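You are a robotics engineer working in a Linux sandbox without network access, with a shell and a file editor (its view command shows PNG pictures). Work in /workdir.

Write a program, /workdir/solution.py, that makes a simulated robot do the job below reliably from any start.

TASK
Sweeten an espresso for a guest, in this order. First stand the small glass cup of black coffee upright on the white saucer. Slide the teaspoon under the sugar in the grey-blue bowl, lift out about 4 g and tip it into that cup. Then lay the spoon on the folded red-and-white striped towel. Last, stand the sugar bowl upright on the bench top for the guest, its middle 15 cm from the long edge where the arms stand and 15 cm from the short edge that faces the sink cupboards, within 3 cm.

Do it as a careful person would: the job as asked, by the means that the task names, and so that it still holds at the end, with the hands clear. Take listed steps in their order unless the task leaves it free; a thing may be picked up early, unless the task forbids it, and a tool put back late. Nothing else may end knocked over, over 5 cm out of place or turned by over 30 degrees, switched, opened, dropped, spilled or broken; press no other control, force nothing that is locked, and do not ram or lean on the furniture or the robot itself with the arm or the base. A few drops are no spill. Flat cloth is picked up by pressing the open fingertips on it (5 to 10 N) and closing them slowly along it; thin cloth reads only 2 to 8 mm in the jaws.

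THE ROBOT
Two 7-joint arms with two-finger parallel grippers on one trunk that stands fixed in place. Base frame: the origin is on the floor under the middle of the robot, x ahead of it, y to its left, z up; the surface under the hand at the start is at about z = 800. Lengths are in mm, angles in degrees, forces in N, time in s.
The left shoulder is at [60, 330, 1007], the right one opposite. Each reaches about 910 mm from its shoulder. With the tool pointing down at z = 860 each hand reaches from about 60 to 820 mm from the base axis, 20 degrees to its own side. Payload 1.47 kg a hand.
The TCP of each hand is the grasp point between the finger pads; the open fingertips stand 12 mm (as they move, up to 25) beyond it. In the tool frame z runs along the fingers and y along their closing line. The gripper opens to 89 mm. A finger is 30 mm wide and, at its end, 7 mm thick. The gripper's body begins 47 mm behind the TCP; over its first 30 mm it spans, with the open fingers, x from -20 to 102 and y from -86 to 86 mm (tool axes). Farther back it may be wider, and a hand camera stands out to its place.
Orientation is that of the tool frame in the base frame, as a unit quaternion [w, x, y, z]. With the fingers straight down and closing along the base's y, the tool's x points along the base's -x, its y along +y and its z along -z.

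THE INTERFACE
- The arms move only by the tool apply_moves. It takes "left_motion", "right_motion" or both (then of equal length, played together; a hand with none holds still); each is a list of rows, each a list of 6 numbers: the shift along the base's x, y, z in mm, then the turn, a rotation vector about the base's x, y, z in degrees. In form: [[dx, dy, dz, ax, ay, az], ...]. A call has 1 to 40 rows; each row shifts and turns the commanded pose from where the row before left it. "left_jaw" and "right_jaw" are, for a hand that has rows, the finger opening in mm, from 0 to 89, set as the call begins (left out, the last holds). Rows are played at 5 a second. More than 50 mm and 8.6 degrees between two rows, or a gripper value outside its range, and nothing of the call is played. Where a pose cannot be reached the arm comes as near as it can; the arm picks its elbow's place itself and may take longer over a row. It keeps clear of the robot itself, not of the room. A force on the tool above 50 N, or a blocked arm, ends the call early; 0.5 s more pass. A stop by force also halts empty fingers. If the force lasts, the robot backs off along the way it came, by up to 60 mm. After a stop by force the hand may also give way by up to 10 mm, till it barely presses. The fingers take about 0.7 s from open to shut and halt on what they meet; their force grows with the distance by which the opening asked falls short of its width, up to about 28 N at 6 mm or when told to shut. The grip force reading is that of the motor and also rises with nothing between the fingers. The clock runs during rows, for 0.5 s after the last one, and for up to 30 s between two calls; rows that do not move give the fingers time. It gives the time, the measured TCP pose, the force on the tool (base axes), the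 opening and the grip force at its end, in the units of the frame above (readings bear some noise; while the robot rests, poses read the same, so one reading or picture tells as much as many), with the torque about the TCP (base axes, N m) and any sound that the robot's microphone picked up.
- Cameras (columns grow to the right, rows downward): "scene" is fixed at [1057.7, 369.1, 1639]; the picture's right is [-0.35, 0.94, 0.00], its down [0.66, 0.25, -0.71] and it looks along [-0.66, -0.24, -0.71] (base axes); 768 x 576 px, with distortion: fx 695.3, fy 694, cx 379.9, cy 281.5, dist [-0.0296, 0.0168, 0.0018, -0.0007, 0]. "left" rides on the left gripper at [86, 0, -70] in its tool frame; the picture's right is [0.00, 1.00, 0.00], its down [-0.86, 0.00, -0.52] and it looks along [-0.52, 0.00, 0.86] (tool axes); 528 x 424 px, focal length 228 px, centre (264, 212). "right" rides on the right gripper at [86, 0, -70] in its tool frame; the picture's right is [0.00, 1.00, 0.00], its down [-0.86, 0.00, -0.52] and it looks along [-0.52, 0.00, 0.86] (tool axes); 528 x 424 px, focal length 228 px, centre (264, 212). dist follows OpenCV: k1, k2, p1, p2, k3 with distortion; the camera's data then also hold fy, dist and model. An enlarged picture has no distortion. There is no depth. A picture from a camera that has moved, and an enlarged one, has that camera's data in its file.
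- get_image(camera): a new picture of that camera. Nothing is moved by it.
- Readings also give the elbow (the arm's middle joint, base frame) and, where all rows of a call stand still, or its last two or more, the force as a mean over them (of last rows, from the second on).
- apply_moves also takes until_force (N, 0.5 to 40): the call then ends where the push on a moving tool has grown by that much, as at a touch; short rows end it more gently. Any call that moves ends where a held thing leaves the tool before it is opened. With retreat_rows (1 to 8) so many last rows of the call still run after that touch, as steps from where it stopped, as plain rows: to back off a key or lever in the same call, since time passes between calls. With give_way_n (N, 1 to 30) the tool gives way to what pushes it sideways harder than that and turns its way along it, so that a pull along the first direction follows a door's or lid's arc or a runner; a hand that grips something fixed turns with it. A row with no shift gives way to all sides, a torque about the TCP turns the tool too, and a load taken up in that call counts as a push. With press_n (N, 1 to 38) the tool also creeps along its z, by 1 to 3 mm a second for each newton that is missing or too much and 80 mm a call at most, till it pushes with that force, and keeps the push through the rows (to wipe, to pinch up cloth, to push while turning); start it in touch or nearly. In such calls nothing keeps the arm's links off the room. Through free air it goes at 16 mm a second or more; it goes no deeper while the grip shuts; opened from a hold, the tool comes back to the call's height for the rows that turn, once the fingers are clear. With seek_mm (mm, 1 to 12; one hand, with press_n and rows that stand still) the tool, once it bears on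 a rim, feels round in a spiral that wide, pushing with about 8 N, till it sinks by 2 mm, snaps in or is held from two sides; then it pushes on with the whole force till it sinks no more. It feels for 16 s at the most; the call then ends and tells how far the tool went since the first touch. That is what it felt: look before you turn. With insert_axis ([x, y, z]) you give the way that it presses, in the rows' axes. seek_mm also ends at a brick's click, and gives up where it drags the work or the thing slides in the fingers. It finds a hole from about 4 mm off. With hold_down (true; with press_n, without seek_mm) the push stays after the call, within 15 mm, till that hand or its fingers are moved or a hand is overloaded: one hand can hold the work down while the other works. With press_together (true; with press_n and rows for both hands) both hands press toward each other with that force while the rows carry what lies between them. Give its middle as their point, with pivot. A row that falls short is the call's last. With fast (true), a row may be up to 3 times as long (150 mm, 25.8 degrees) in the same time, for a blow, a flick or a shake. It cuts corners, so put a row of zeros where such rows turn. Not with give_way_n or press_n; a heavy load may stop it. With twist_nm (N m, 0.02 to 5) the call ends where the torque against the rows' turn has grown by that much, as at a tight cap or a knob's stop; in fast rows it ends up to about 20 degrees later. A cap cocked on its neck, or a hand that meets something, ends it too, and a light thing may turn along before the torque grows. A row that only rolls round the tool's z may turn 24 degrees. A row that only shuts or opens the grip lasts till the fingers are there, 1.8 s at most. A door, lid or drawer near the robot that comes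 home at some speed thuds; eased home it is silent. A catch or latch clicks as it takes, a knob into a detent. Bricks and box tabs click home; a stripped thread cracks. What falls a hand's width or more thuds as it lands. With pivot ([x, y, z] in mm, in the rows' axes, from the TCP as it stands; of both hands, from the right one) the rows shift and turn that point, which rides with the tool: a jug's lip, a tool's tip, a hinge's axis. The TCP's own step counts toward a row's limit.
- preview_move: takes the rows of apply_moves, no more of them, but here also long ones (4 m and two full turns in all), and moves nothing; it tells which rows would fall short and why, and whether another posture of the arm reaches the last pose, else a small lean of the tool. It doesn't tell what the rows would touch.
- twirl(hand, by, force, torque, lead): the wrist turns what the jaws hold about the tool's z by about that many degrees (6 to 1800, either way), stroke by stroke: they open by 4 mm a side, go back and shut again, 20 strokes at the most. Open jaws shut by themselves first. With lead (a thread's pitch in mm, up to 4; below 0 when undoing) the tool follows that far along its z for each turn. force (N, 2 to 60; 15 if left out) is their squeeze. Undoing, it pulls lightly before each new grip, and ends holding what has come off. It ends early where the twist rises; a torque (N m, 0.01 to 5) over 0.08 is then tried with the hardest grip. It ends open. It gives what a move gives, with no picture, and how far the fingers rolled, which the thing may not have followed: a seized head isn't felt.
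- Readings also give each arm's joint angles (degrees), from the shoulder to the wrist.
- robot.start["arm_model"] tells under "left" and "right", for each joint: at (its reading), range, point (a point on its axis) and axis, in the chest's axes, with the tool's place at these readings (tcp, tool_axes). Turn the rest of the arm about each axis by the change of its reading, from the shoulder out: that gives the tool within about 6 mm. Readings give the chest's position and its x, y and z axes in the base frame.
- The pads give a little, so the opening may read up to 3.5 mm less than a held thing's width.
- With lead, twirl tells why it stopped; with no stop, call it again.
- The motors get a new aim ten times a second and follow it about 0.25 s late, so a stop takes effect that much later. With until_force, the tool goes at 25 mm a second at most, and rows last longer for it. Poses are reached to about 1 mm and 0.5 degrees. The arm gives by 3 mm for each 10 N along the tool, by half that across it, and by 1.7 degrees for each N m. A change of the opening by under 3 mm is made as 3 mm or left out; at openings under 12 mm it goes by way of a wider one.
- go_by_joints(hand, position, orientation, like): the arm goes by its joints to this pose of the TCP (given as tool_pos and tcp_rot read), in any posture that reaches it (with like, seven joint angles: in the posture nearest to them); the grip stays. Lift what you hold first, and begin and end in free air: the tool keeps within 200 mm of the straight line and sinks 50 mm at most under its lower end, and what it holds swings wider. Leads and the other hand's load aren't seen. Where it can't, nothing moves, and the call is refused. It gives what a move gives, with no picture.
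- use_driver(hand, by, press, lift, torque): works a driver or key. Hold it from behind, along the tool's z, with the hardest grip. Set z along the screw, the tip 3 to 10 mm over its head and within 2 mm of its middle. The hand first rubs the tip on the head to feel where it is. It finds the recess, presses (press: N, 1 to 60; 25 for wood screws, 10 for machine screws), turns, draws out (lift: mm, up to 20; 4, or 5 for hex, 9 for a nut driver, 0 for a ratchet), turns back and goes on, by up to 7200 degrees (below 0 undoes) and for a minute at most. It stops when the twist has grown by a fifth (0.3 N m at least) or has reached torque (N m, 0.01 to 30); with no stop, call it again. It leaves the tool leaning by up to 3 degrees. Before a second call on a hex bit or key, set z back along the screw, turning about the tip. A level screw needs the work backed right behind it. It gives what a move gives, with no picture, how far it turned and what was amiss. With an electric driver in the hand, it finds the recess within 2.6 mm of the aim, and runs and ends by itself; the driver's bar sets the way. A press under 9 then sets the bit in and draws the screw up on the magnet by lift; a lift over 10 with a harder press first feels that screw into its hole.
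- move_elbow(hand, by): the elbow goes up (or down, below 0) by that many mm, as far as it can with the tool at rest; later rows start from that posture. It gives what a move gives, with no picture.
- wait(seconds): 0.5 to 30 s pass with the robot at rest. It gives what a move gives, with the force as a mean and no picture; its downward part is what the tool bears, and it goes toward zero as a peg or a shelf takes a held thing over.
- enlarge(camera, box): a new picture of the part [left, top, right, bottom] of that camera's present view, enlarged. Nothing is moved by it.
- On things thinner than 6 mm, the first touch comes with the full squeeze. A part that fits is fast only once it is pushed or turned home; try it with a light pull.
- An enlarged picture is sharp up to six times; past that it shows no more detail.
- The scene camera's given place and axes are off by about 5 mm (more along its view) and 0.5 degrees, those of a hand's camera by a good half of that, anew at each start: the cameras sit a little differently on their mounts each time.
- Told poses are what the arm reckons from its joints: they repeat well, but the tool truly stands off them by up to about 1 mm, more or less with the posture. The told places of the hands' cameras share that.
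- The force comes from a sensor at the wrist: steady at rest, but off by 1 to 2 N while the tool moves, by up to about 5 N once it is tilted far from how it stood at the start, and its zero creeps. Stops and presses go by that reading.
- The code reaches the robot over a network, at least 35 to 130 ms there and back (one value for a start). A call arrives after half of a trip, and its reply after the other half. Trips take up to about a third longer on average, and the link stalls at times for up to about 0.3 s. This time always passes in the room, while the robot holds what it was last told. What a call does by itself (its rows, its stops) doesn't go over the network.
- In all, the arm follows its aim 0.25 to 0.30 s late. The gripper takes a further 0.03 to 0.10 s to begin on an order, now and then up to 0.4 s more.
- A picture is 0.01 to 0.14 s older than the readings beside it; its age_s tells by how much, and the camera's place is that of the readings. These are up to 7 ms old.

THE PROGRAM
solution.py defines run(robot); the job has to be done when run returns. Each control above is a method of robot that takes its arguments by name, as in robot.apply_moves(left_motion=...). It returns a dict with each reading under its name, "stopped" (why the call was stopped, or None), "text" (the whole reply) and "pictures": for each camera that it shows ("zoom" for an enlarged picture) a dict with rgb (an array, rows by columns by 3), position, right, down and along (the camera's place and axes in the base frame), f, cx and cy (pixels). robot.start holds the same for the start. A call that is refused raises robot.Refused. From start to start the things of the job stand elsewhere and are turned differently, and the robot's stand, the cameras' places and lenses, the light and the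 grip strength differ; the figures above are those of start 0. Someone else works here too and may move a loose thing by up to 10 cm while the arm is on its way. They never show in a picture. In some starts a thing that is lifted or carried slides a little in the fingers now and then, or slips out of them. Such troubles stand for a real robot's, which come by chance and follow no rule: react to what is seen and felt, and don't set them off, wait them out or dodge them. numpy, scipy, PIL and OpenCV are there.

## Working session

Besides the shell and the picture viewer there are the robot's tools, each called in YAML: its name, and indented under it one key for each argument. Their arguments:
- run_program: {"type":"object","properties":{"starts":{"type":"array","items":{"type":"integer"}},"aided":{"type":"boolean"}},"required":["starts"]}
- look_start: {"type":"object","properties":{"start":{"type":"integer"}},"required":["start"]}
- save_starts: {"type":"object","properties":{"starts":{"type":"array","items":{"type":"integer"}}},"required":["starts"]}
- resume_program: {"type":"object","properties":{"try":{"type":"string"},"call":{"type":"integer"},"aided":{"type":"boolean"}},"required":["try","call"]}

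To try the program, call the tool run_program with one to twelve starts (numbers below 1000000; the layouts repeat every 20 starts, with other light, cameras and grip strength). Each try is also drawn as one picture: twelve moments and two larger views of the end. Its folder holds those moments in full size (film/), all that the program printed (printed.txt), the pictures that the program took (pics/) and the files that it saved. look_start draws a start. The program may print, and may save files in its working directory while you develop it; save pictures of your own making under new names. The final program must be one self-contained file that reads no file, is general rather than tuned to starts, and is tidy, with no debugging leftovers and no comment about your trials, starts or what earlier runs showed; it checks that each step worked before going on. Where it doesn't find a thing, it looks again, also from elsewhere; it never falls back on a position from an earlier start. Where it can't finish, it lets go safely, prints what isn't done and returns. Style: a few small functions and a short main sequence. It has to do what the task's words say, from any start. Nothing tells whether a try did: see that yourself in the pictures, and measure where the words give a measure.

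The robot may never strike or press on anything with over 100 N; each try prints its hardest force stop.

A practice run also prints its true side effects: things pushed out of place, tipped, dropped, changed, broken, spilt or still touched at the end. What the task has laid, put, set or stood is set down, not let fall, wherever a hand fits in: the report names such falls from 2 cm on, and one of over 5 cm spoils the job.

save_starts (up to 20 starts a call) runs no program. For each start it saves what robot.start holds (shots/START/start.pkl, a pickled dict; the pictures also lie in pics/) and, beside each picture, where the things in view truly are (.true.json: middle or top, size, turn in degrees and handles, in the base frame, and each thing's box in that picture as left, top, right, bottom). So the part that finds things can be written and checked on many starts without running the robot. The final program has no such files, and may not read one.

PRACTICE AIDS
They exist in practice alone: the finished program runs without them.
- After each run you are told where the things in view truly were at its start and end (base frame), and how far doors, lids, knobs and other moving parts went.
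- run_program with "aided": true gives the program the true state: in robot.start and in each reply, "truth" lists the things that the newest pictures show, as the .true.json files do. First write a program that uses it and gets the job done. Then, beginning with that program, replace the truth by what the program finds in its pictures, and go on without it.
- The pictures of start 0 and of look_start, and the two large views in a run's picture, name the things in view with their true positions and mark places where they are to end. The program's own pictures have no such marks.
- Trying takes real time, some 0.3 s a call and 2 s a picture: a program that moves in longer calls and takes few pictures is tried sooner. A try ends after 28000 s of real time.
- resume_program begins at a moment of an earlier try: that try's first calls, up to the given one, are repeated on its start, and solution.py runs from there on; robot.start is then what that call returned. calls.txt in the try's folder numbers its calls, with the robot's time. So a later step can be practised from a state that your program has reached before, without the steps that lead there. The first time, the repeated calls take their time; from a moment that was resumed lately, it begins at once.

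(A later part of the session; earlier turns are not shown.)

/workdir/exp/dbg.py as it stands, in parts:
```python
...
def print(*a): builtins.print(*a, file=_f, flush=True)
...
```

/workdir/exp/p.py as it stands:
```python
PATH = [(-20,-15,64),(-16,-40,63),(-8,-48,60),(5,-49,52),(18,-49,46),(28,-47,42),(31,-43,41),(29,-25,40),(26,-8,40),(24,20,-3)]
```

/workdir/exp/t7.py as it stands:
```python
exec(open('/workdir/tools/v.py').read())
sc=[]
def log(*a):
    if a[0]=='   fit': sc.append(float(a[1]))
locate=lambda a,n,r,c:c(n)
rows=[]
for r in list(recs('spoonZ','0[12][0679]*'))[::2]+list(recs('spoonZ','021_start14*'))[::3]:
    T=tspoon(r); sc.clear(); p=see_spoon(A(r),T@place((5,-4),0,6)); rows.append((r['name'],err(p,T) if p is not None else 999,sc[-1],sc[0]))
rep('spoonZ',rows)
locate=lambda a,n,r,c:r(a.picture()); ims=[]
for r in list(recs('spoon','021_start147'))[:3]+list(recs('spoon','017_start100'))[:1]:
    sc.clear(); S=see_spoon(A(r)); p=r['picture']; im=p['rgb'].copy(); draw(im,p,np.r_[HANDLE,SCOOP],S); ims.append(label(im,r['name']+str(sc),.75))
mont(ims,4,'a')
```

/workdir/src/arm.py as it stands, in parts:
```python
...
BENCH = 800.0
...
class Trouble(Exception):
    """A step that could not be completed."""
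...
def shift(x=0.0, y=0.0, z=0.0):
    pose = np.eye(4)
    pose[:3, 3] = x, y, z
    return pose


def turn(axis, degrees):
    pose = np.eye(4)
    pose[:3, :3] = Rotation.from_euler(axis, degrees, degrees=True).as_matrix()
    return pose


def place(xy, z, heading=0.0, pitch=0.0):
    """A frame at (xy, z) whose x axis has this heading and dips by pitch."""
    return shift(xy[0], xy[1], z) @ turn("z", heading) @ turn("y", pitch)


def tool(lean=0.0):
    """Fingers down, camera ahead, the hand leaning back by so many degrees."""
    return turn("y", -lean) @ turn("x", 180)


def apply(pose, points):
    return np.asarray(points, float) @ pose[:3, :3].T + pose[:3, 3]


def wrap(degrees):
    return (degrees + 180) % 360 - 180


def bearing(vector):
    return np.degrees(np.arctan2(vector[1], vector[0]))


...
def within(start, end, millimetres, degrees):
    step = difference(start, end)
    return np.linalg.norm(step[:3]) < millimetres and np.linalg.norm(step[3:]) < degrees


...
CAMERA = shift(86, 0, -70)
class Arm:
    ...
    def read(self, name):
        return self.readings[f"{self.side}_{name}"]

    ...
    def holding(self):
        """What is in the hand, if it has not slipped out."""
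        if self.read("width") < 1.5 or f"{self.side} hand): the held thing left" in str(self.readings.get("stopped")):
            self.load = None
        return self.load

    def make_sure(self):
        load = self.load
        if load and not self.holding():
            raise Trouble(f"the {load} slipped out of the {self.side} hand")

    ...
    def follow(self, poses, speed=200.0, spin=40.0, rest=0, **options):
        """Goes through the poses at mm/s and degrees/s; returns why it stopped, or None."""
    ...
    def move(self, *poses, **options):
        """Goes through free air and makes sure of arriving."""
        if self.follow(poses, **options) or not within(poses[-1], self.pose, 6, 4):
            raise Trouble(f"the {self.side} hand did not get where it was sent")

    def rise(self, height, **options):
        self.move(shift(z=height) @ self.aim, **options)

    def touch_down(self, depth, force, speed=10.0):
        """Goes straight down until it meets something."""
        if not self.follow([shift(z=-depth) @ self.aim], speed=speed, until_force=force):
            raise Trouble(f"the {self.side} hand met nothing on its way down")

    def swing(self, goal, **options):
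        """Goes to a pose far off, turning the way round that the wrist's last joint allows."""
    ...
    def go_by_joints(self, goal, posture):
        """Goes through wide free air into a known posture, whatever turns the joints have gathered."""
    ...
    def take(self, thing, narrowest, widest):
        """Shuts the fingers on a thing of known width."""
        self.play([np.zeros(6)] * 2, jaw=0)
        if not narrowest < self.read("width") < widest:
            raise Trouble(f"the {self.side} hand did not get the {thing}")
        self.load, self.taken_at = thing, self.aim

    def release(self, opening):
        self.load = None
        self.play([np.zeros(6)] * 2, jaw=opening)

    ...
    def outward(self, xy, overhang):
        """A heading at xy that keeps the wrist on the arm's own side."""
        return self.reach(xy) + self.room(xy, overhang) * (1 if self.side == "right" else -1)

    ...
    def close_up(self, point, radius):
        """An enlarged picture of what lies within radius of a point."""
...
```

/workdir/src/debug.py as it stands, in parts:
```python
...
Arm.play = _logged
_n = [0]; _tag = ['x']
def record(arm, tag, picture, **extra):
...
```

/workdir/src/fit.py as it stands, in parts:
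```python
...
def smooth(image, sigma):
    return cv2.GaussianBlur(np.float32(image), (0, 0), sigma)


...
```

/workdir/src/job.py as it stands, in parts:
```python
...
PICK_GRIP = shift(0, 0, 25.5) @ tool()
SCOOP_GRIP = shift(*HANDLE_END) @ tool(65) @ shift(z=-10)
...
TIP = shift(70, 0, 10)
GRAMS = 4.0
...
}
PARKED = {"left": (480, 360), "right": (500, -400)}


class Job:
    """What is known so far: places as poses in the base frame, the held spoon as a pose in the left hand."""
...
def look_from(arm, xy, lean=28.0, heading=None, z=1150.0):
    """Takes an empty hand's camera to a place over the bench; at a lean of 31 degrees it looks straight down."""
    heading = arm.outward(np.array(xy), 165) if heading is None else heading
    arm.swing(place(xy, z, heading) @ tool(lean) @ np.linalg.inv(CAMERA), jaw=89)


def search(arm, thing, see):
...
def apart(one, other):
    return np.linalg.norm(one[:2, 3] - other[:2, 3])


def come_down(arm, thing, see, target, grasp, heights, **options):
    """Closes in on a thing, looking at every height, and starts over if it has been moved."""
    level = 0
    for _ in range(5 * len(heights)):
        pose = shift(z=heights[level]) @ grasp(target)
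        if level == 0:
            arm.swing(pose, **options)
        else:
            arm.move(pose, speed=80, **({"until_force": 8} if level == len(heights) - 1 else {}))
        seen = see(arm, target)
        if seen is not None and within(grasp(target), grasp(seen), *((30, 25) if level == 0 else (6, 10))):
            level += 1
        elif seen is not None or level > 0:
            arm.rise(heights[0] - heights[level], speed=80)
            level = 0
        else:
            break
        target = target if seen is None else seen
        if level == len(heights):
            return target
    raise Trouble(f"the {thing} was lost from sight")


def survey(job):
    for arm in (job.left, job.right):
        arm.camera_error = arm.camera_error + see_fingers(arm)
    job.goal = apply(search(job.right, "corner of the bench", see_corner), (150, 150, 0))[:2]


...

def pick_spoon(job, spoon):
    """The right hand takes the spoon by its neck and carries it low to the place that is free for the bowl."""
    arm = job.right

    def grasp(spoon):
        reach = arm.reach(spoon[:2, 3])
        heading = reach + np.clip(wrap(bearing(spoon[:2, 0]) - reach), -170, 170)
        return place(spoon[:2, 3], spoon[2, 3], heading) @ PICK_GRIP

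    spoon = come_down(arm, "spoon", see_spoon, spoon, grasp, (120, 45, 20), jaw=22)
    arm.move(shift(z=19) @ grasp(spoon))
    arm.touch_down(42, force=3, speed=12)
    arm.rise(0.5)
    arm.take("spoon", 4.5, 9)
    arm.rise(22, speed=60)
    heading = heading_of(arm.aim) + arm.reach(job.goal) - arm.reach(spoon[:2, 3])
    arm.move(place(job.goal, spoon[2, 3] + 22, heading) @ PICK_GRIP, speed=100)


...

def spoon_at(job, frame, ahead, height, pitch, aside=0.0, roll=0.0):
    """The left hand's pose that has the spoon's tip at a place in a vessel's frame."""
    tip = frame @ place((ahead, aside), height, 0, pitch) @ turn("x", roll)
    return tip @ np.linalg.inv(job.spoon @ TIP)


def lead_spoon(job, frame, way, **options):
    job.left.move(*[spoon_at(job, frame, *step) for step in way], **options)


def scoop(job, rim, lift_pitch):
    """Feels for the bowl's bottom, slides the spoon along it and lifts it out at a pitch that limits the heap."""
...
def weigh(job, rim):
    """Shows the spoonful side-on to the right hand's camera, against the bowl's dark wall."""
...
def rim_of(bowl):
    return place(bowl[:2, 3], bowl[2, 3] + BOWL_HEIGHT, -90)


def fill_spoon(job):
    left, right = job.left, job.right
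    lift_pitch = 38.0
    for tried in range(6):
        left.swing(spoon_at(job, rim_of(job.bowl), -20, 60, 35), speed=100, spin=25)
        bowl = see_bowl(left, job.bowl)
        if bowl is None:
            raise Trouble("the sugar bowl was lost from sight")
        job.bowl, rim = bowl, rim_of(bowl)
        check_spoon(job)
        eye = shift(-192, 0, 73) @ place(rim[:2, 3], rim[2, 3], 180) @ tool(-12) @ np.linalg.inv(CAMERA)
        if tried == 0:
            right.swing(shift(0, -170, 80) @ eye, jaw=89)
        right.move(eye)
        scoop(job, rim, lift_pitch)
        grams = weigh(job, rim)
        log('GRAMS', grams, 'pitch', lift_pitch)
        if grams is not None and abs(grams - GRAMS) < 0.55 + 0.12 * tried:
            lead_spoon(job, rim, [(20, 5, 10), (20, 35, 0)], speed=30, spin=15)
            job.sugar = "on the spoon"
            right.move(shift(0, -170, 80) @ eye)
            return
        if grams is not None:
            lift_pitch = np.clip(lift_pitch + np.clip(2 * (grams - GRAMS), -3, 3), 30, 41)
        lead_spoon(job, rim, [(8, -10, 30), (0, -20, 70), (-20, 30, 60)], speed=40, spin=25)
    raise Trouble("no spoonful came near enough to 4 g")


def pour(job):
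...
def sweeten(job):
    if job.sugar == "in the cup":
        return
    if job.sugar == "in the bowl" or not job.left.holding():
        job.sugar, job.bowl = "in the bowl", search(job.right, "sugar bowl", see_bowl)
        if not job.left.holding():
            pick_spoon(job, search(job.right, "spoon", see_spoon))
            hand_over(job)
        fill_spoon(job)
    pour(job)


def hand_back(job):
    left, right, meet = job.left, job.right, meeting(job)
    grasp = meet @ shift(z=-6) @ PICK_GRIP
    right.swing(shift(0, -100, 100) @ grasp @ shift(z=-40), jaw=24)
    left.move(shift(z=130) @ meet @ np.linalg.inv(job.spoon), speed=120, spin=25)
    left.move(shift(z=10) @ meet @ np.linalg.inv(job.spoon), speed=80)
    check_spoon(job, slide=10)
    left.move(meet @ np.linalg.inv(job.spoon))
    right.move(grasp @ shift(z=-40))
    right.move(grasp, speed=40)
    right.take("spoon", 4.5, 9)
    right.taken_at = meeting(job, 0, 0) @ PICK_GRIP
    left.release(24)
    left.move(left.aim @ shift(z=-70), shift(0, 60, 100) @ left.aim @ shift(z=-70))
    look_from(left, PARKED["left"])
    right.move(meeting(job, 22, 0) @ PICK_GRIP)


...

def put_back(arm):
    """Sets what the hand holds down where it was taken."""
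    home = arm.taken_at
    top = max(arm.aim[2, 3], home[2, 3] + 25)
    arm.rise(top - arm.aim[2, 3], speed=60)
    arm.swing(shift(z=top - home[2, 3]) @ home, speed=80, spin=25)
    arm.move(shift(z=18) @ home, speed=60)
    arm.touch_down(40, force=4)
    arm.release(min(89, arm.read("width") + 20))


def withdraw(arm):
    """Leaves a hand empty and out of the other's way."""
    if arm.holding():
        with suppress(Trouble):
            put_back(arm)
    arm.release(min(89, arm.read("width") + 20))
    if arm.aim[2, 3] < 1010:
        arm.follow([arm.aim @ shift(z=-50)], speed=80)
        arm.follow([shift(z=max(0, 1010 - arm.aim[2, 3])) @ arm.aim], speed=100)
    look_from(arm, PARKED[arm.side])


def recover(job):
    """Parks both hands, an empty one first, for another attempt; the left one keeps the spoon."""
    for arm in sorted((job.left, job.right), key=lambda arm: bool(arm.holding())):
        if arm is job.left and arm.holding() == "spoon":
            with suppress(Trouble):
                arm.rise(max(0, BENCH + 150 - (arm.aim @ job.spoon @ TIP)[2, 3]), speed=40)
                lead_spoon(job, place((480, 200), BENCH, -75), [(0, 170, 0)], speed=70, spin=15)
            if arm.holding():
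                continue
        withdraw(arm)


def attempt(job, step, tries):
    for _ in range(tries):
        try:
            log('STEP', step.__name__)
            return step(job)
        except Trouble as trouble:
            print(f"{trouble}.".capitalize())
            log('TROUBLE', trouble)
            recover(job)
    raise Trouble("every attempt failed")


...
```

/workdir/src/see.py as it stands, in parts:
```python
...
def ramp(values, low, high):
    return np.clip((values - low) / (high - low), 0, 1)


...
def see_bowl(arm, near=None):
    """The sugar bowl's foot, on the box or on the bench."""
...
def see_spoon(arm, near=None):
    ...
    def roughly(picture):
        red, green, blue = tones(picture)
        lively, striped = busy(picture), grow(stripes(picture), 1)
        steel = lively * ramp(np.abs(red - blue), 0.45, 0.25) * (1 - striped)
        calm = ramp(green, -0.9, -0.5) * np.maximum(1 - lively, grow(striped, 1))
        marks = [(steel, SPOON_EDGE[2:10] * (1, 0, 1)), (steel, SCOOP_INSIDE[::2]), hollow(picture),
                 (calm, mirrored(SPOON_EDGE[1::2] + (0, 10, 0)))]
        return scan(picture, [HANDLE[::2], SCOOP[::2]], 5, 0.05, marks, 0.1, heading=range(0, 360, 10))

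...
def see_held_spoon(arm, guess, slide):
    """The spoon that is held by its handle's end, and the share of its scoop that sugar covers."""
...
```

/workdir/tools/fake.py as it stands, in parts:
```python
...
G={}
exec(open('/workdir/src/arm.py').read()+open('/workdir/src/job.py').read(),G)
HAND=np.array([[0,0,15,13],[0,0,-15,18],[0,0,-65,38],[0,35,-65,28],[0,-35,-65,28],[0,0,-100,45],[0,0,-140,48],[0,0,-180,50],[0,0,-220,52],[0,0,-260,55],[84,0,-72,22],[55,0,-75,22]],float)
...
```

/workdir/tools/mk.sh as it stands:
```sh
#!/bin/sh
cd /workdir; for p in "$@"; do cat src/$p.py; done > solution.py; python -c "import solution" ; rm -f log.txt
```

View /workdir/view/a.png

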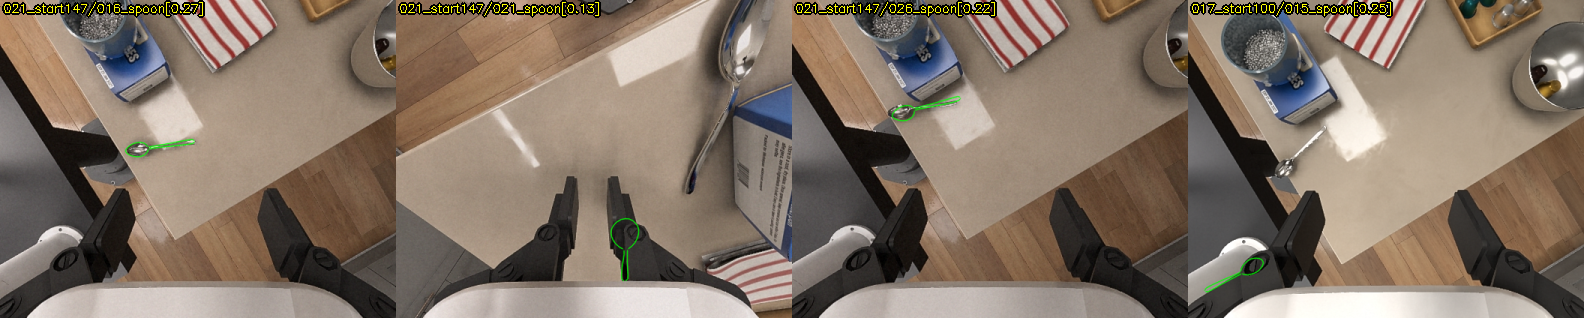

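```bash
cd /workdir && python - <<'E'
s=open('src/see.py').read()
s=s.replace('''        steel = lively * ramp(np.abs(red - blue), 0.45, 0.25) * (1 - striped)
''','''        steel = lively * ramp(np.abs(red - blue), 0.45, 0.25) * ramp(smooth(green, 3), -0.95, -0.65) * (1 - striped)
''')
open('src/see.py','w').write(s)

s=open('src/job.py').read()
s=s.replace('''PARKED = {"left": (480, 360), "right": (500, -400)}
''','''PARKED = {"left": (480, 360), "right": (500, -400)}
REACHING_ACROSS = [95, 30, -60, 98, 58, 42, -53]
''')
s=s.replace('''            arm.move(pose, speed=80, **({"until_force": 8} if level == len(heights) - 1 else {}))
''','''            arm.move(pose, speed=80, until_force=8)
''')
a=s.index('def pick_spoon'); b=s.index('def spoon_at')
s=s[:a]+'''def leaning(job, spoon):
    """The turn that keeps the hand's body off the sugar bowl when it takes a spoon close to it."""
    ahead, aside, _ = apply(np.linalg.inv(spoon), job.bowl[:3, 3])
    if np.hypot(max(ahead - 110, -45 - ahead, 0), max(abs(aside) - 86, 0)) > 55:
        return None
    toward = bearing(job.bowl[:2, 3] - spoon[:2, 3])
    return turn("z", toward) @ turn("y", -28) @ turn("z", -toward)


def pick_spoon(job, spoon):
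    """The right hand takes the spoon by its neck and carries it low to the place that is free for the bowl."""
    arm = job.right

    def grasp(spoon):
        reach, lean = arm.reach(spoon[:2, 3]), leaning(job, spoon)
        heading = reach + np.clip(wrap(bearing(spoon[:2, 0]) - reach), -170, 170)
        return shift(*spoon[:3, 3]) @ (np.eye(4) if lean is None else lean) @ turn("z", heading) @ PICK_GRIP

    spoon = come_down(arm, "spoon", see_spoon, spoon, grasp, (130, 45, 22), jaw=22)
    crowded = leaning(job, spoon) is not None
    arm.move(shift(z=22) @ grasp(spoon), jaw=15 if crowded else 22)
    arm.touch_down(45, force=3, speed=12)
    arm.rise(0.5)
    arm.take("spoon", 3.5, 9)
    arm.rise(22, speed=60)
    carry = place(job.goal, 0, arm.reach(job.goal) - arm.reach(spoon[:2, 3])) @ shift(*-spoon[:2, 3])
    arm.move(carry @ arm.aim, speed=100)
    arm.taken_at = carry @ arm.taken_at
    if crowded:
        put_back(arm)
        arm.rise(130, speed=100)
        pick_spoon(job, carry @ spoon)


def meeting(job, height=38, pitch=28):
    """The spoon's pose where it changes hands."""
    return place(job.goal, BENCH + height, -65, pitch)


def hand_over(job):
    left, right, meet = job.left, job.right, meeting(job)
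    right.swing(meeting(job, 22, 0) @ PICK_GRIP)
    right.taken_at = meeting(job, 0, 0) @ PICK_GRIP
    right.move(meet @ PICK_GRIP)
    left.go_by_joints(shift(0, 60, 100) @ meet @ SCOOP_GRIP @ shift(z=-70), REACHING_ACROSS)
    left.move(meet @ SCOOP_GRIP @ shift(z=-70), jaw=24)
    right.make_sure()
    left.move(meet @ SCOOP_GRIP, speed=60)
    left.take("spoon", 6, 11)
    left.taken_at, job.spoon = meeting(job, 14, 15) @ SCOOP_GRIP, np.linalg.inv(SCOOP_GRIP)
    right.release(24)
    right.move(right.aim @ shift(z=-40), shift(0, -100, 100) @ right.aim @ shift(z=-40))
    check_spoon(job, slide=10)
    if not within(job.spoon, np.linalg.inv(SCOOP_GRIP), 15, 12):
        raise Trouble("the spoon sits askew in the left hand")
    left.rise(70, speed=60)


def check_spoon(job, slide=0):
    """Measures how the spoon sits in the left hand; tells whether there is sugar on it."""
    hand = job.left.pose
    spoon, covered = see_held_spoon(job.left, hand @ (np.linalg.inv(SCOOP_GRIP) if slide else job.spoon), slide)
    if spoon is None:
        raise Trouble("the spoon is not seen in the left hand")
    job.spoon = np.linalg.inv(hand) @ spoon
    return covered > 0.42


'''+s[b:]
s=s.replace('''        job.bowl, rim = bowl, rim_of(bowl)
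        check_spoon(job)
''','''        job.bowl, rim = bowl, rim_of(bowl)
''')
s=s.replace('''        if grams is not None:
            lift_pitch = np.clip(lift_pitch + np.clip(2 * (grams - GRAMS), -3, 3), 30, 41)
        lead_spoon(job, rim, [(8, -10, 30), (0, -20, 70), (-20, 30, 60)], speed=40, spin=25)
    raise''','''        lead_spoon(job, rim, [(8, -10, 30), (0, -20, 75), (-20, 30, 65)], speed=40, spin=25)
        if grams is None or not within(job.spoon, np.linalg.inv(SCOOP_GRIP), 25, 22):
            raise Trouble("the spoon has shifted in the left hand")
        lift_pitch = np.clip(lift_pitch + np.clip(2 * (grams - GRAMS), -3, 3), 30, 42)
    raise''')
s=s.replace('''    if job.sugar == "in the cup":
        return
    if job.sugar == "in the bowl" or not job.left.holding():
        job.sugar, job.bowl = "in the bowl", search(job.right, "sugar bowl", see_bowl)
        if not job.left.holding():
            pick_spoon(job, search(job.right, "spoon", see_spoon))
            hand_over(job)
        fill_spoon(job)
    pour(job)
''','''    if job.sugar == "in the cup":
        return
    if not job.left.holding():
        job.sugar, job.bowl = "in the bowl", search(job.right, "sugar bowl", see_bowl)
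        pick_spoon(job, search(job.right, "spoon", see_spoon))
        hand_over(job)
        fill_spoon(job)
    pour(job)
''')
s=s.replace('''    left.move(shift(z=130) @ meet @ np.linalg.inv(job.spoon), speed=120, spin=25)
''','''    left.rise(50)
    left.go_by_joints(shift(z=180) @ meet @ np.linalg.inv(job.spoon), REACHING_ACROSS)
''')
a=s.index('def put_back'); b=s.index('def attempt')
s=s[:a]+'''def put_back(arm):
    """Sets what the hand holds down where it was taken."""
    home = arm.taken_at
    top = max(arm.aim[2, 3], home[2, 3] + 20)
    with suppress(Trouble):
        arm.rise(top - arm.aim[2, 3], speed=60)
        arm.swing(shift(z=top - home[2, 3]) @ home, speed=80, spin=25)
        arm.move(shift(z=20) @ home, speed=60)
    if arm.holding():
        arm.touch_down(arm.aim[2, 3] - home[2, 3] + 22, force=4)
    arm.release(min(89, arm.read("width") + 16))


def withdraw(job, arm):
    """Leaves a hand empty and out of the other's way."""
    with suppress(Trouble):
        if arm is job.left and arm.holding() == "spoon" and apart(arm.aim, arm.taken_at) > 60:
            arm.rise(max(0, BENCH + 150 - (arm.aim @ job.spoon @ TIP)[2, 3]), speed=40)
        if arm.holding():
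            put_back(arm)
    arm.release(min(89, arm.read("width") + 8))
    if arm.aim[2, 3] < 1010:
        arm.follow([arm.aim @ shift(z=-50)], speed=80)
        arm.follow([shift(z=max(0, 1010 - arm.aim[2, 3])) @ arm.aim], speed=100)
    look_from(arm, PARKED[arm.side])


def recover(job):
    """Parks both hands, an empty one first, for another attempt; a spoonful of sugar stays where it is."""
    for arm in sorted((job.left, job.right), key=lambda arm: bool(arm.holding())):
        if not (arm is job.left and arm.holding() and job.sugar == "on the spoon"):
            withdraw(job, arm)


'''+s[b:]
s=s.replace('''                    withdraw(arm)
''','''                    withdraw(job, arm)
''')
open('src/job.py','w').write(s)
s=open('src/debug.py').read()
s=s.replace("_n = [0]; _tag","""_gbj = Arm.go_by_joints
def _g(a, *x): log('BY JOINTS from', np.round(a.read('joint angles')).astype(int)); _gbj(a, *x)
Arm.go_by_joints = _g
_n = [0]; _tag""")
open('src/debug.py','w').write(s)
E
sed -i "s/^for r in list(recs('spoonZ','0\[12\]\[0679\]\*'))\[::2\]+.*/for r in list(recs('spoonZ','0[12][0679]*'))[::2]:/; s/list(recs('spoon','017_start100'))\[:1\]:/list(recs('spoon','017_start100'))+list(recs('spoon','020_start131'))+list(recs('spoon','021_start131'))[:1]:/; s/^mont.*/    print(r['name'],sc,S is not None and err(S,tspoon(r)))/" exp/t7.py; python exp/t7.py; tools/mk.sh arm fit see debug job
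```

```text
spoonZ 51 err [ 1.28  2.57 11.54] score [0.28 0.32 0.44] [[0.58, 0.66, 0.68]]
    020_start125/036_spoonZ [11.54  0.28  0.47]
    020_start125/038_spoonZ [4.1  0.4  0.57]
    020_start134/016_spoonZ [3.1  0.42 0.66]
    020_start125/036_spoonZ [11.54  0.28  0.47]
    020_start122/023_spoonZ [1.58 0.3  0.51]
    020_start122/037_spoonZ [0.71 0.3  0.5 ]
021_start147/016_spoon [0.27] 2.2404967576739763
021_start147/021_spoon [0.08] 5.734110188128673
021_start147/026_spoon [0.22] 8.079431241010932
017_start100/015_spoon [0.21] 5.163368528809958
017_start100/024_spoon [0.19] 463.18711731110903
017_start100/031_spoon [0.24] 3.0856053193977897
020_start131/014_spoon [0.21] 1.464661993439966
020_start131/023_spoon [0.29] 1.2188083169257844
021_start131/016_spoon [0.2] 2.702566637515787
```

run_program:
  starts: [122,131,147]
  aided: true

```text
start 122: the program ran to its end; ended at 226 s after 129 calls; force stops 0; side effects: none; picture: runs/024_start122/film.png
truly, at the start (base frame, mm): small glass cup middle [771.0, 165.0, 838.0], turned 20.0 degrees; saucer middle [475.0, 120.0, 810.0], turned 160.0 degrees; teaspoon middle [591.0, -328.0, 807.0], turned -25.0 degrees; sugar bowl middle [500.0, -100.0, 883.0], turned -90.0 degrees; folded tea towel middle [720.0, -138.0, 808.0], turned 177.0 degrees; coffee bench front top [520.0, 470.0, 800.0], turned -90.0 degrees; sugar box middle [500.0, -100.0, 827.0], turned -90.0 degrees
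truly, at the end (base frame, mm): small glass cup middle [487.0, 123.0, 844.0], turned 23.0 degrees; saucer middle [475.0, 120.0, 810.0], turned 160.0 degrees; teaspoon middle [717.0, -135.0, 824.0], turned 16.0 degrees; sugar bowl middle [529.0, -328.0, 829.0], turned -91.0 degrees; folded tea towel middle [720.0, -138.0, 808.0], turned 177.0 degrees; sugar box middle [500.0, -100.0, 827.0], turned -90.0 degrees; decaf coffee capsule middle [874.0, -166.0, 818.0], turned 55.0 degrees; steel waste bowl middle [920.0, -370.0, 835.0], turned -90.0 degrees; used mild coffee capsule middle [924.0, -390.0, 817.0], turned -20.0 degrees; vanilla coffee capsule middle [922.0, -219.0, 818.0], turned 105.0 degrees; decaf coffee capsule middle [923.0, -168.0, 818.0], turned -180.0 degrees; wooden capsule tray middle [925.0, -145.0, 809.0], turned -93.0 degrees; used vanilla coffee capsule middle [717.0, 637.0, 814.0], turned -86.0 degrees; dark coffee capsule middle [883.0, -71.0, 818.0], turned -38.0 degrees; vanilla coffee capsule middle [968.0, -219.0, 818.0], turned -101.0 degrees; mild coffee capsule middle [927.0, -119.0, 818.0], turned 104.0 degrees
truly, parts that move: milk spout turns from 0 (shut) to 75 (open) degrees: 0 at the start, 0 to 0 on the way, 0 at the end
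The job is done.

start 131: the program ran to its end; ended at 243 s after 136 calls; force stops 0; side effects: none; picture: runs/024_start131/film.png
truly, at the start (base frame, mm): small glass cup middle [776.0, 287.0, 838.0], turned -167.0 degrees; saucer middle [537.0, 363.0, 810.0], turned 168.0 degrees; teaspoon middle [404.0, -266.0, 807.0], turned 92.0 degrees; sugar bowl middle [500.0, -100.0, 883.0], turned -90.0 degrees; folded tea towel middle [690.0, -117.0, 808.0], turned -110.0 degrees; coffee bench front top [520.0, 470.0, 800.0], turned -90.0 degrees; sugar box middle [500.0, -100.0, 827.0], turned -90.0 degrees; folding cup shelf middle [701.0, 778.0, 945.0], turned to 92.0 degrees (shut 0.0, open 92.0)
truly, at the end (base frame, mm): small glass cup middle [527.0, 357.0, 844.0], turned -143.0 degrees; saucer middle [537.0, 363.0, 810.0], turned 168.0 degrees; teaspoon middle [689.0, -121.0, 824.0], turned 18.0 degrees; sugar bowl middle [530.0, -333.0, 829.0], turned -89.0 degrees; folded tea towel middle [690.0, -117.0, 808.0], turned -110.0 degrees; coffee bench front top [520.0, 470.0, 800.0], turned -90.0 degrees; sugar box middle [500.0, -100.0, 827.0], turned -90.0 degrees; steel waste bowl middle [920.0, -370.0, 835.0], turned -90.0 degrees; decaf coffee capsule middle [874.0, -166.0, 818.0], turned 55.0 degrees; vanilla coffee capsule middle [922.0, -219.0, 818.0], turned 105.0 degrees; decaf coffee capsule middle [923.0, -168.0, 818.0], turned -180.0 degrees; wooden capsule tray middle [925.0, -145.0, 809.0], turned -93.0 degrees; dark coffee capsule middle [883.0, -71.0, 818.0], turned -38.0 degrees; used vanilla coffee capsule middle [717.0, 637.0, 814.0], turned -86.0 degrees; mild coffee capsule middle [927.0, -119.0, 818.0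], turned 104.0 degrees
truly, parts that move: folding cup shelf turns from 0 (shut) to 92 (open) degrees: 92 at the start, 92 to 92 on the way, 92 at the end; milk spout turns from 0 (shut) to 75 (open) degrees: 0 at the start, 0 to 0 on the way, 0 at the end; froth dial turns from -60 (shut) to 60 (open) degrees: 60 at the start, 60 to 60 on the way, 60 at the end; latte machine capsule lid turns from 0 (shut) to 85 (open) degrees: -0 at the start, -0 to -0 on the way, -0 at the end; espresso button slides from 0 (shut) to 2 (open) mm: -0 at the start, -0 to -0 on the way, -0 at the end; long coffee button slides from 0 (shut) to 2 (open) mm: -0 at the start, -0 to -0 on the way, -0 at the end
The job is done.

start 147: the program ran to its end; ended at 223 s after 117 calls; force stops 0; side effects: none; picture: runs/024_start147/film.png
truly, at the start (base frame, mm): small glass cup middle [700.0, 472.0, 838.0], turned -160.0 degrees; saucer middle [433.0, 385.0, 810.0], turned 20.0 degrees; teaspoon middle [412.0, -246.0, 807.0], turned 156.0 degrees; sugar bowl middle [450.0, -50.0, 883.0], turned -90.0 degrees; folded tea towel middle [647.0, -90.0, 808.0], turned 5.0 degrees; coffee bench front top [470.0, 520.0, 800.0], turned -90.0 degrees; sugar box middle [450.0, -50.0, 827.0], turned -90.0 degrees; cup size dial middle [682.0, 745.0, 1063.0], turned to -50.0 degrees (shut -50.0, open 50.0); steam machine brew button middle [688.0, 747.0, 1031.0], slid to -0.0 (shut 0.0, open 2.0); folding cup shelf middle [651.0, 828.0, 945.0], turned to 92.0 degrees (shut 0.0, open 92.0)
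truly, at the end (base frame, mm): small glass cup middle [425.0, 376.0, 844.0], turned -121.0 degrees; saucer middle [433.0, 385.0, 810.0], turned 20.0 degrees; teaspoon middle [651.0, -89.0, 824.0], turned 22.0 degrees; sugar bowl middle [482.0, -279.0, 829.0], turned -92.0 degrees; folded tea towel middle [647.0, -91.0, 808.0], turned 5.0 degrees; coffee bench front top [470.0, 520.0, 800.0], turned -90.0 degrees; sugar box middle [450.0, -50.0, 827.0], turned -90.0 degrees; decaf coffee capsule middle [824.0, -116.0, 818.0], turned 55.0 degrees; steel waste bowl middle [870.0, -320.0, 835.0], turned -90.0 degrees; vanilla coffee capsule middle [872.0, -169.0, 818.0], turned 105.0 degrees; decaf coffee capsule middle [873.0, -118.0, 818.0], turned -180.0 degrees; cup size dial middle [682.0, 745.0, 1063.0], turned to -50.0 degrees (shut -50.0, open 50.0); wooden capsule tray middle [875.0, -95.0, 809.0], turned -93.0 degrees; dark coffee capsule middle [833.0, -21.0, 818.0], turned -38.0 degrees; steam machine brew button middle [688.0, 747.0, 1031.0], slid to -0.0 (shut 0.0, open 2.0); used vanilla coffee capsule middle [667.0, 687.0, 814.0], turned -86.0 degrees
truly, parts that move: cup size dial turns from -50 (shut) to 50 (open) degrees: -50 at the start, -50 to -50 on the way, -50 at the end; steam machine brew button slides from 0 (shut) to 2 (open) mm: -0 at the start, -0 to -0 on the way, -0 at the end; folding cup shelf turns from 0 (shut) to 92 (open) degrees: 92 at the start, 92 to 92 on the way, 92 at the end; froth dial turns from -60 (shut) to 60 (open) degrees: 60 at the start, 60 to 60 on the way, 60 at the end; latte machine capsule lid turns from 0 (shut) to 85 (open) degrees: -0 at the start, -0 to -0 on the way, -0 at the end; espresso button slides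 from 0 (shut) to 2 (open) mm: -0 at the start, -0 to -0 on the way, -0 at the end; long coffee button slides from 0 (shut) to 2 (open) mm: -0 at the start, -0 to -0 on the way, -0 at the end; latte button slides from 0 (shut) to 2 (open) mm: -0 at the start, -0 to -0 on the way, -0 at the end
The job is done.
```

```bash
cd /workdir && grep -h "heap\|GRAMS\|bottom\|held_spoon" runs/024*/log.txt | grep -v rec | cut -c1-110; cat > src/benchpour.py <<'E'

def run(robot):
    job = Job(robot); L, R = job.left, job.right
    survey(job); job.bowl = search(R, "sugar bowl", see_bowl)
    pick_spoon(job, search(R, "spoon", see_spoon)); hand_over(job)
    rng = np.random.default_rng(int(L.readings['t'] * 10))
    for k in range(4):
        L.swing(spoon_at(job, rim_of(job.bowl), -20, 60, 35), speed=100, spin=25)
        job.bowl = see_bowl(L, job.bowl); rim = rim_of(job.bowl)
        eye = shift(-192, 0, 73) @ place(rim[:2, 3], rim[2, 3], 180) @ tool(-12) @ np.linalg.inv(CAMERA)
        if k == 0: R.swing(shift(0, -170, 80) @ eye, jaw=89)
        R.move(eye)
        p = rng.uniform(36, 42) if k == 0 else rng.uniform(33, 41)
        scoop(job, rim, p); g = weigh(job, rim); print('pitch %.1f' % p, 'gauge', g, 'area', g and (g - 2.6) / .0125)
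        lead_spoon(job, rim, [(20, 5, 10), (20, 35, 0)], speed=30, spin=15)
        o = np.array([720 - 105 * k, 185.]); h = L.outward(o, 344)
        to = lambda x, y, z, p: spoon_at(job, place(o + (x, y), BENCH, h), 0, z, p)
        L.move(to(0, -60, 150, 0), speed=80, spin=15); L.move(to(12, -60, 70, 25), to(12, -60, 32, 36), speed=80, spin=20)
        L.move(to(12, 60, 32, 48), to(-12, 60, 32, 50), to(-12, -60, 32, 62), to(-12, -20, 32, 80), speed=60, spin=15)
        L.rise(130)
        L.swing(place(o - (135, 0), 1120, 0) @ tool(22) @ np.linalg.inv(CAMERA))
        _tag[:] = ['count', o]
        for y in (-50, 50): L.close_up(np.r_[o + (0, y), BENCH], 66)
        L.swing(to(0, -60, 190, 20))
E
tools/mk.sh arm fit see debug job benchpour
```

```text
SEE held_spoon [ 3.1 -0.5 -0. ] [-0.  -1.8  1.4] 0.25 [-1.2  1.1  0.7]
bottom -46.93283879171349
   heap area 125.5625 65.72365760803223 244.32067626953125
SEE heap [-0.7  0.   0.4] [ 0.  -0.2  0. ] 4.17 [-1.3  0.7  0.7]
   heap area 140.75 75.0712833404541 248.79898376464845
SEE heap [ 0.4  0.  -0.3] [0.  0.2 0. ] 4.36 [-1.   0.8  0.9]
GRAMS 4.359375 pitch 38.0
SEE held_spoon [ 2.8 -0.7 -0. ] [ 0.  -1.8 -0. ] 0.76 [-0.8  1.4  0.4]
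SEE held_spoon [ 2.8 -2.5 -0. ] [  0.   -0.8 -13.3] 0.28 [-1.5  1.9  2.3]
SEE held_spoon [ 4.2 -0.5 -0. ] [-0.  -1.5 -0. ] 0.25 [-3.1  0.9  0.7]
SEE held_spoon [2.5 1.3 0. ] [ 0.  -3.9 -2. ] 0.29 [-0.8 -1.   0.2]
bottom -48.89852749910733
   heap area 105.25 81.44840240478516 253.50896728515625
SEE heap [-0.5  0.  -3.9] [0.  2.3 0. ] 3.92 [-0.9 -1.   1.6]
   heap area 111.5625 75.98738479614258 252.06470458984376
SEE heap [ 2.2 -0.   0.1] [-0. -0.  0.] 3.99 [-4.  -1.7  1.9]
GRAMS 3.99453125 pitch 38.0
SEE held_spoon [4.1 1.4 0. ] [-0.  -3.7 -0.4] 0.88 [-2.6 -2.7 -0. ]
SEE held_spoon [4.1 2.  0. ] [-0.  -2.7  3.2] 0.39 [-3.5 -1.7  1.2]
SEE held_spoon [2.8 1.3 0. ] [-0.  -2.8 -0.6] 0.29 [-1.7 -0.8 -0.4]
SEE held_spoon [-1.2 -1.5  0. ] [ 0.  -1.4 -2.3] 0.23 [ 1.   1.9 -0.6]
bottom -46.4514128893469
   heap area 119.75 70.66880989074707 217.90452911376954
SEE heap [ 0.9  0.  -5.3] [0.  3.1 0. ] 4.1 [-1.5  1.9  0.6]
   heap area 117.75 66.70014572143555 204.6035556030274
SEE heap [-0.4 -0.   0.4] [-0.  -0.3  0. ] 4.07 [-0.7  1.9  0.1]
GRAMS 4.071875 pitch 38.0
SEE held_spoon [-0.9 -0.4 -0. ] [-0.1  1.8 -0.6] 0.74 [-0.9  0.9  0.5]
SEE held_spoon [-0.9 -1.8 -0. ] [-0.2  7.5 -6.6] 0.36 [-4.5  1.7  3.2]
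SEE held_spoon [-5.7 -0.7  0. ] [-0.   4.1  0. ] 0.24 [ 0.5  1.2 -1. ]
```

run_program:
  starts: [167]
  aided: true

```text
start 167: the program crashed; ended at 63 s after 33 calls; force stops 0; side effects: none; picture: runs/025_start167/film.png
truly, at the start (base frame, mm): small glass cup middle [700.0, 472.0, 838.0], turned -160.0 degrees; saucer middle [433.0, 385.0, 810.0], turned 20.0 degrees; teaspoon middle [412.0, -246.0, 807.0], turned 156.0 degrees; sugar bowl middle [450.0, -50.0, 883.0], turned -90.0 degrees; folded tea towel middle [647.0, -90.0, 808.0], turned 5.0 degrees; coffee bench front top [470.0, 520.0, 800.0], turned -90.0 degrees; sugar box middle [450.0, -50.0, 827.0], turned -90.0 degrees; cup size dial middle [682.0, 745.0, 1063.0], turned to -50.0 degrees (shut -50.0, open 50.0); steam machine brew button middle [688.0, 747.0, 1031.0], slid to -0.0 (shut 0.0, open 2.0); folding cup shelf middle [651.0, 828.0, 945.0], turned to 92.0 degrees (shut 0.0, open 92.0); used vanilla coffee capsule middle [667.0, 687.0, 814.0], turned -86.0 degrees; steam wand middle [721.0, 757.0, 940.0], turned to 0.0 degrees (shut 0.0, open 72.0)
truly, at the end (base frame, mm): small glass cup middle [700.0, 472.0, 838.0], turned -160.0 degrees; saucer middle [433.0, 385.0, 810.0], turned 20.0 degrees; teaspoon middle [447.0, -218.0, 807.0], turned -65.0 degrees; sugar bowl middle [450.0, -50.0, 883.0], turned -90.0 degrees; folded tea towel middle [647.0, -90.0, 808.0], turned 5.0 degrees; coffee bench front top [470.0, 520.0, 800.0], turned -90.0 degrees; sugar box middle [450.0, -50.0, 827.0], turned -90.0 degrees; decaf coffee capsule middle [824.0, -116.0, 818.0], turned 55.0 degrees; steel waste bowl middle [870.0, -320.0, 835.0], turned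 -90.0 degrees; vanilla coffee capsule middle [872.0, -169.0, 818.0], turned 105.0 degrees; decaf coffee capsule middle [873.0, -118.0, 818.0], turned -180.0 degrees; dark coffee capsule middle [833.0, -21.0, 818.0], turned -38.0 degrees
truly, parts that move: cup size dial turns from -50 (shut) to 50 (open) degrees: -50 at the start, -50 to -50 on the way, -50 at the end; steam machine brew button slides from 0 (shut) to 2 (open) mm: -0 at the start, -0 to -0 on the way, -0 at the end; folding cup shelf turns from 0 (shut) to 92 (open) degrees: 92 at the start, 92 to 92 on the way, 92 at the end; steam wand turns from 0 (shut) to 72 (open) degrees: 0 at the start, 0 to 0 on the way, 0 at the end
Traceback (most recent call last):
  File "solution.py", line 988, in run
    pick_spoon(job, search(R, "spoon", see_spoon)); hand_over(job)
                                                    ~~~~~~~~~^^^^^
  File "solution.py", line 738, in hand_over
    left.rise(70, speed=60)
    ~~~~~~~~~^^^^^^^^^^^^^^
  File "solution.py", line 143, in rise
    self.move(shift(z=height) @ self.aim, **options)
    ~~~~~~~~~^^^^^^^^^^^^^^^^^^^^^^^^^^^^^^^^^^^^^^^
  File "solution.py", line 139, in move
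    if self.follow(poses, **options) or not within(poses[-1], self.pose, 6, 4):
       ~~~~~~~~~~~^^^^^^^^^^^^^^^^^^
  File "solution.py", line 134, in follow
    self.make_sure()
    ~~~~~~~~~~~~~~^^
  File "solution.py", line 109, in make_sure
    raise Trouble(f"the {load} slipped out of the {self.side} hand")
<run_path>.Trouble: the spoon slipped out of the left hand
```

```bash
cd /workdir && grep -v "   fit\|   rec" runs/025_start167/log.txt | tail -12 | cut -c1-200; grep -h "left the tool" runs/0*/log.txt | awk '{print}' | cut -c1-60; grep -l "left the tool" runs/0*/log.txt; ls runs/025_start167/film
```

```text
   40.2 r [ 480. -283.  848.] h 150 F [0.2, 0.1, -0.3] w 6.9 [  38    2  -32  137    1   41 -144] ez 1299 
   47.2 r [ 480. -282.  848.] h -65 F [0.1, 0.1, -0.1] w 6.9 [ 37   2 -31 137   2  42  70] ez 1298 
   48.7 r [ 486. -293.  861.] h -65 F [0.0, -0.1, -0.7] w 6.9 [ 24  13 -32 122  33  68  38] ez 1282 
BY JOINTS from [-52 -15   1 116   0  79 128]
   53.7 l [ 441. -137. 1028.] h -65 F [0.3, -0.3, -0.3] w 88.8 [119   9 -72 117  38  29 -44] ez 1294 
   55.2 l [ 441. -197.  927.] h -65 F [0.3, 0.2, -0.8] w 24.0 [ 99  29 -49 109  67  26 -60] ez 1247 
   57.0 l [ 459. -235.  872.] h -65 F [0.2, 0.0, -0.7] w 24.0 [ 90  40 -41  99  75  26 -64] ez 1205 
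   58.2 l [ 459. -236.  871.] h -65 F [-0.4, -0.5, -0.1] w 8.7 [ 90  40 -41  99  75  26 -64] ez 1204 
   59.4 r [ 486. -293.  861.] h -65 F [0.0, -0.1, -0.2] w 24.0 [ 24  13 -32 122  33  68  38] ez 1282 
   61.0 r [ 493. -410.  997.] h -65 F [0.2, 0.0, -0.5] w 24.0 [ 14  11 -39 101  24  93  36] ez 1286 
SEE held_spoon [0.4 1.4 0. ] [-0.  -2.1 -2.1] 0.21 [-0.5 -0.9  0.7]
   63.1 l [ 459. -235.  942.] h -65 F [0.1, 0.2, -0.3] w 0.0 [ 95  35 -48  99  64  31 -54] ez 1227 stopped in row 6 (left hand): the held thing left the tool; the commanded pose i
stopped stopped in row 1 (right hand): the held thing left t
  [0, 0, 100] 19.9 [-1. 80. 99.] yaw -26 tilt 19 w 0.0 [-0.1
stopped stopped in row 4 (right hand): the held thing left t
  [0, 0, 100] 29.2 [ 15.  -4. 116.] yaw -6 tilt 6 w 0.0 [-0.
stopped stopped in row 9 (right hand): the held thing left t
  [0, 0, 100] 130.5 [-35.  -3. 117.] yaw 5 tilt 176 w 0.0 [-
stopped stopped in row 5 (right hand): the held thing left t
   56.1 r [ 378. -271.  852.] h 93 F [-0.1, -0.2, 0.1] w 0.0
   79.4 r [ 420. -278.  855.] h -48 F [0.1, 0.2, 0.2] w 0.0 
   104.7 l [455. 334. 999.] h -56 F [-0.5, 0.0, 0.1] w 40.0 
turn stopped in row 3 (right hand): the held thing left the 
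   71.9 r [ 424. -365.  850.] h 29 F [0.0, 0.5, -0.8] w 0.0 
   145.9 r [ 479. -331.  848.] h -14 F [0.1, -0.1, -0.6] w 0
   172.8 l [ 450.  390. 1048.] h -46 F [0.7, 0.6, 0.5] w 88.
   59.1 r [ 474. -265.  848.] h 179 F [0.2, 0.2, -0.1] w 0.0
   196.3 r [ 656. -259.  862.] h 7 F [-0.1, -0.2, 0.0] w 0.0
   76.3 l [ 450.  391. 1048.] h -46 F [0.1, 0.0, -0.1] w 88.
   127.0 l [ 512. -278.  944.] h -65 F [0.3, -0.2, 0.5] w 0.
   63.1 l [ 459. -235.  942.] h -65 F [0.1, 0.2, -0.3] w 0.0
runs/007_start6/log.txt
runs/007_start8/log.txt
runs/008_start6/log.txt
runs/017_start100/log.txt
runs/018_start100/log.txt
runs/020_start121/log.txt
runs/020_start125/log.txt
runs/021_start142/log.txt
runs/025_start167/log.txt
00_0s.png
01_7s.png
02_13s.png
03_13s.png
04_21s.png
05_29s.png
06_36s.png
07_47s.png
08_53s.png
09_53s.png
10_58s.png
11_63s.png
```

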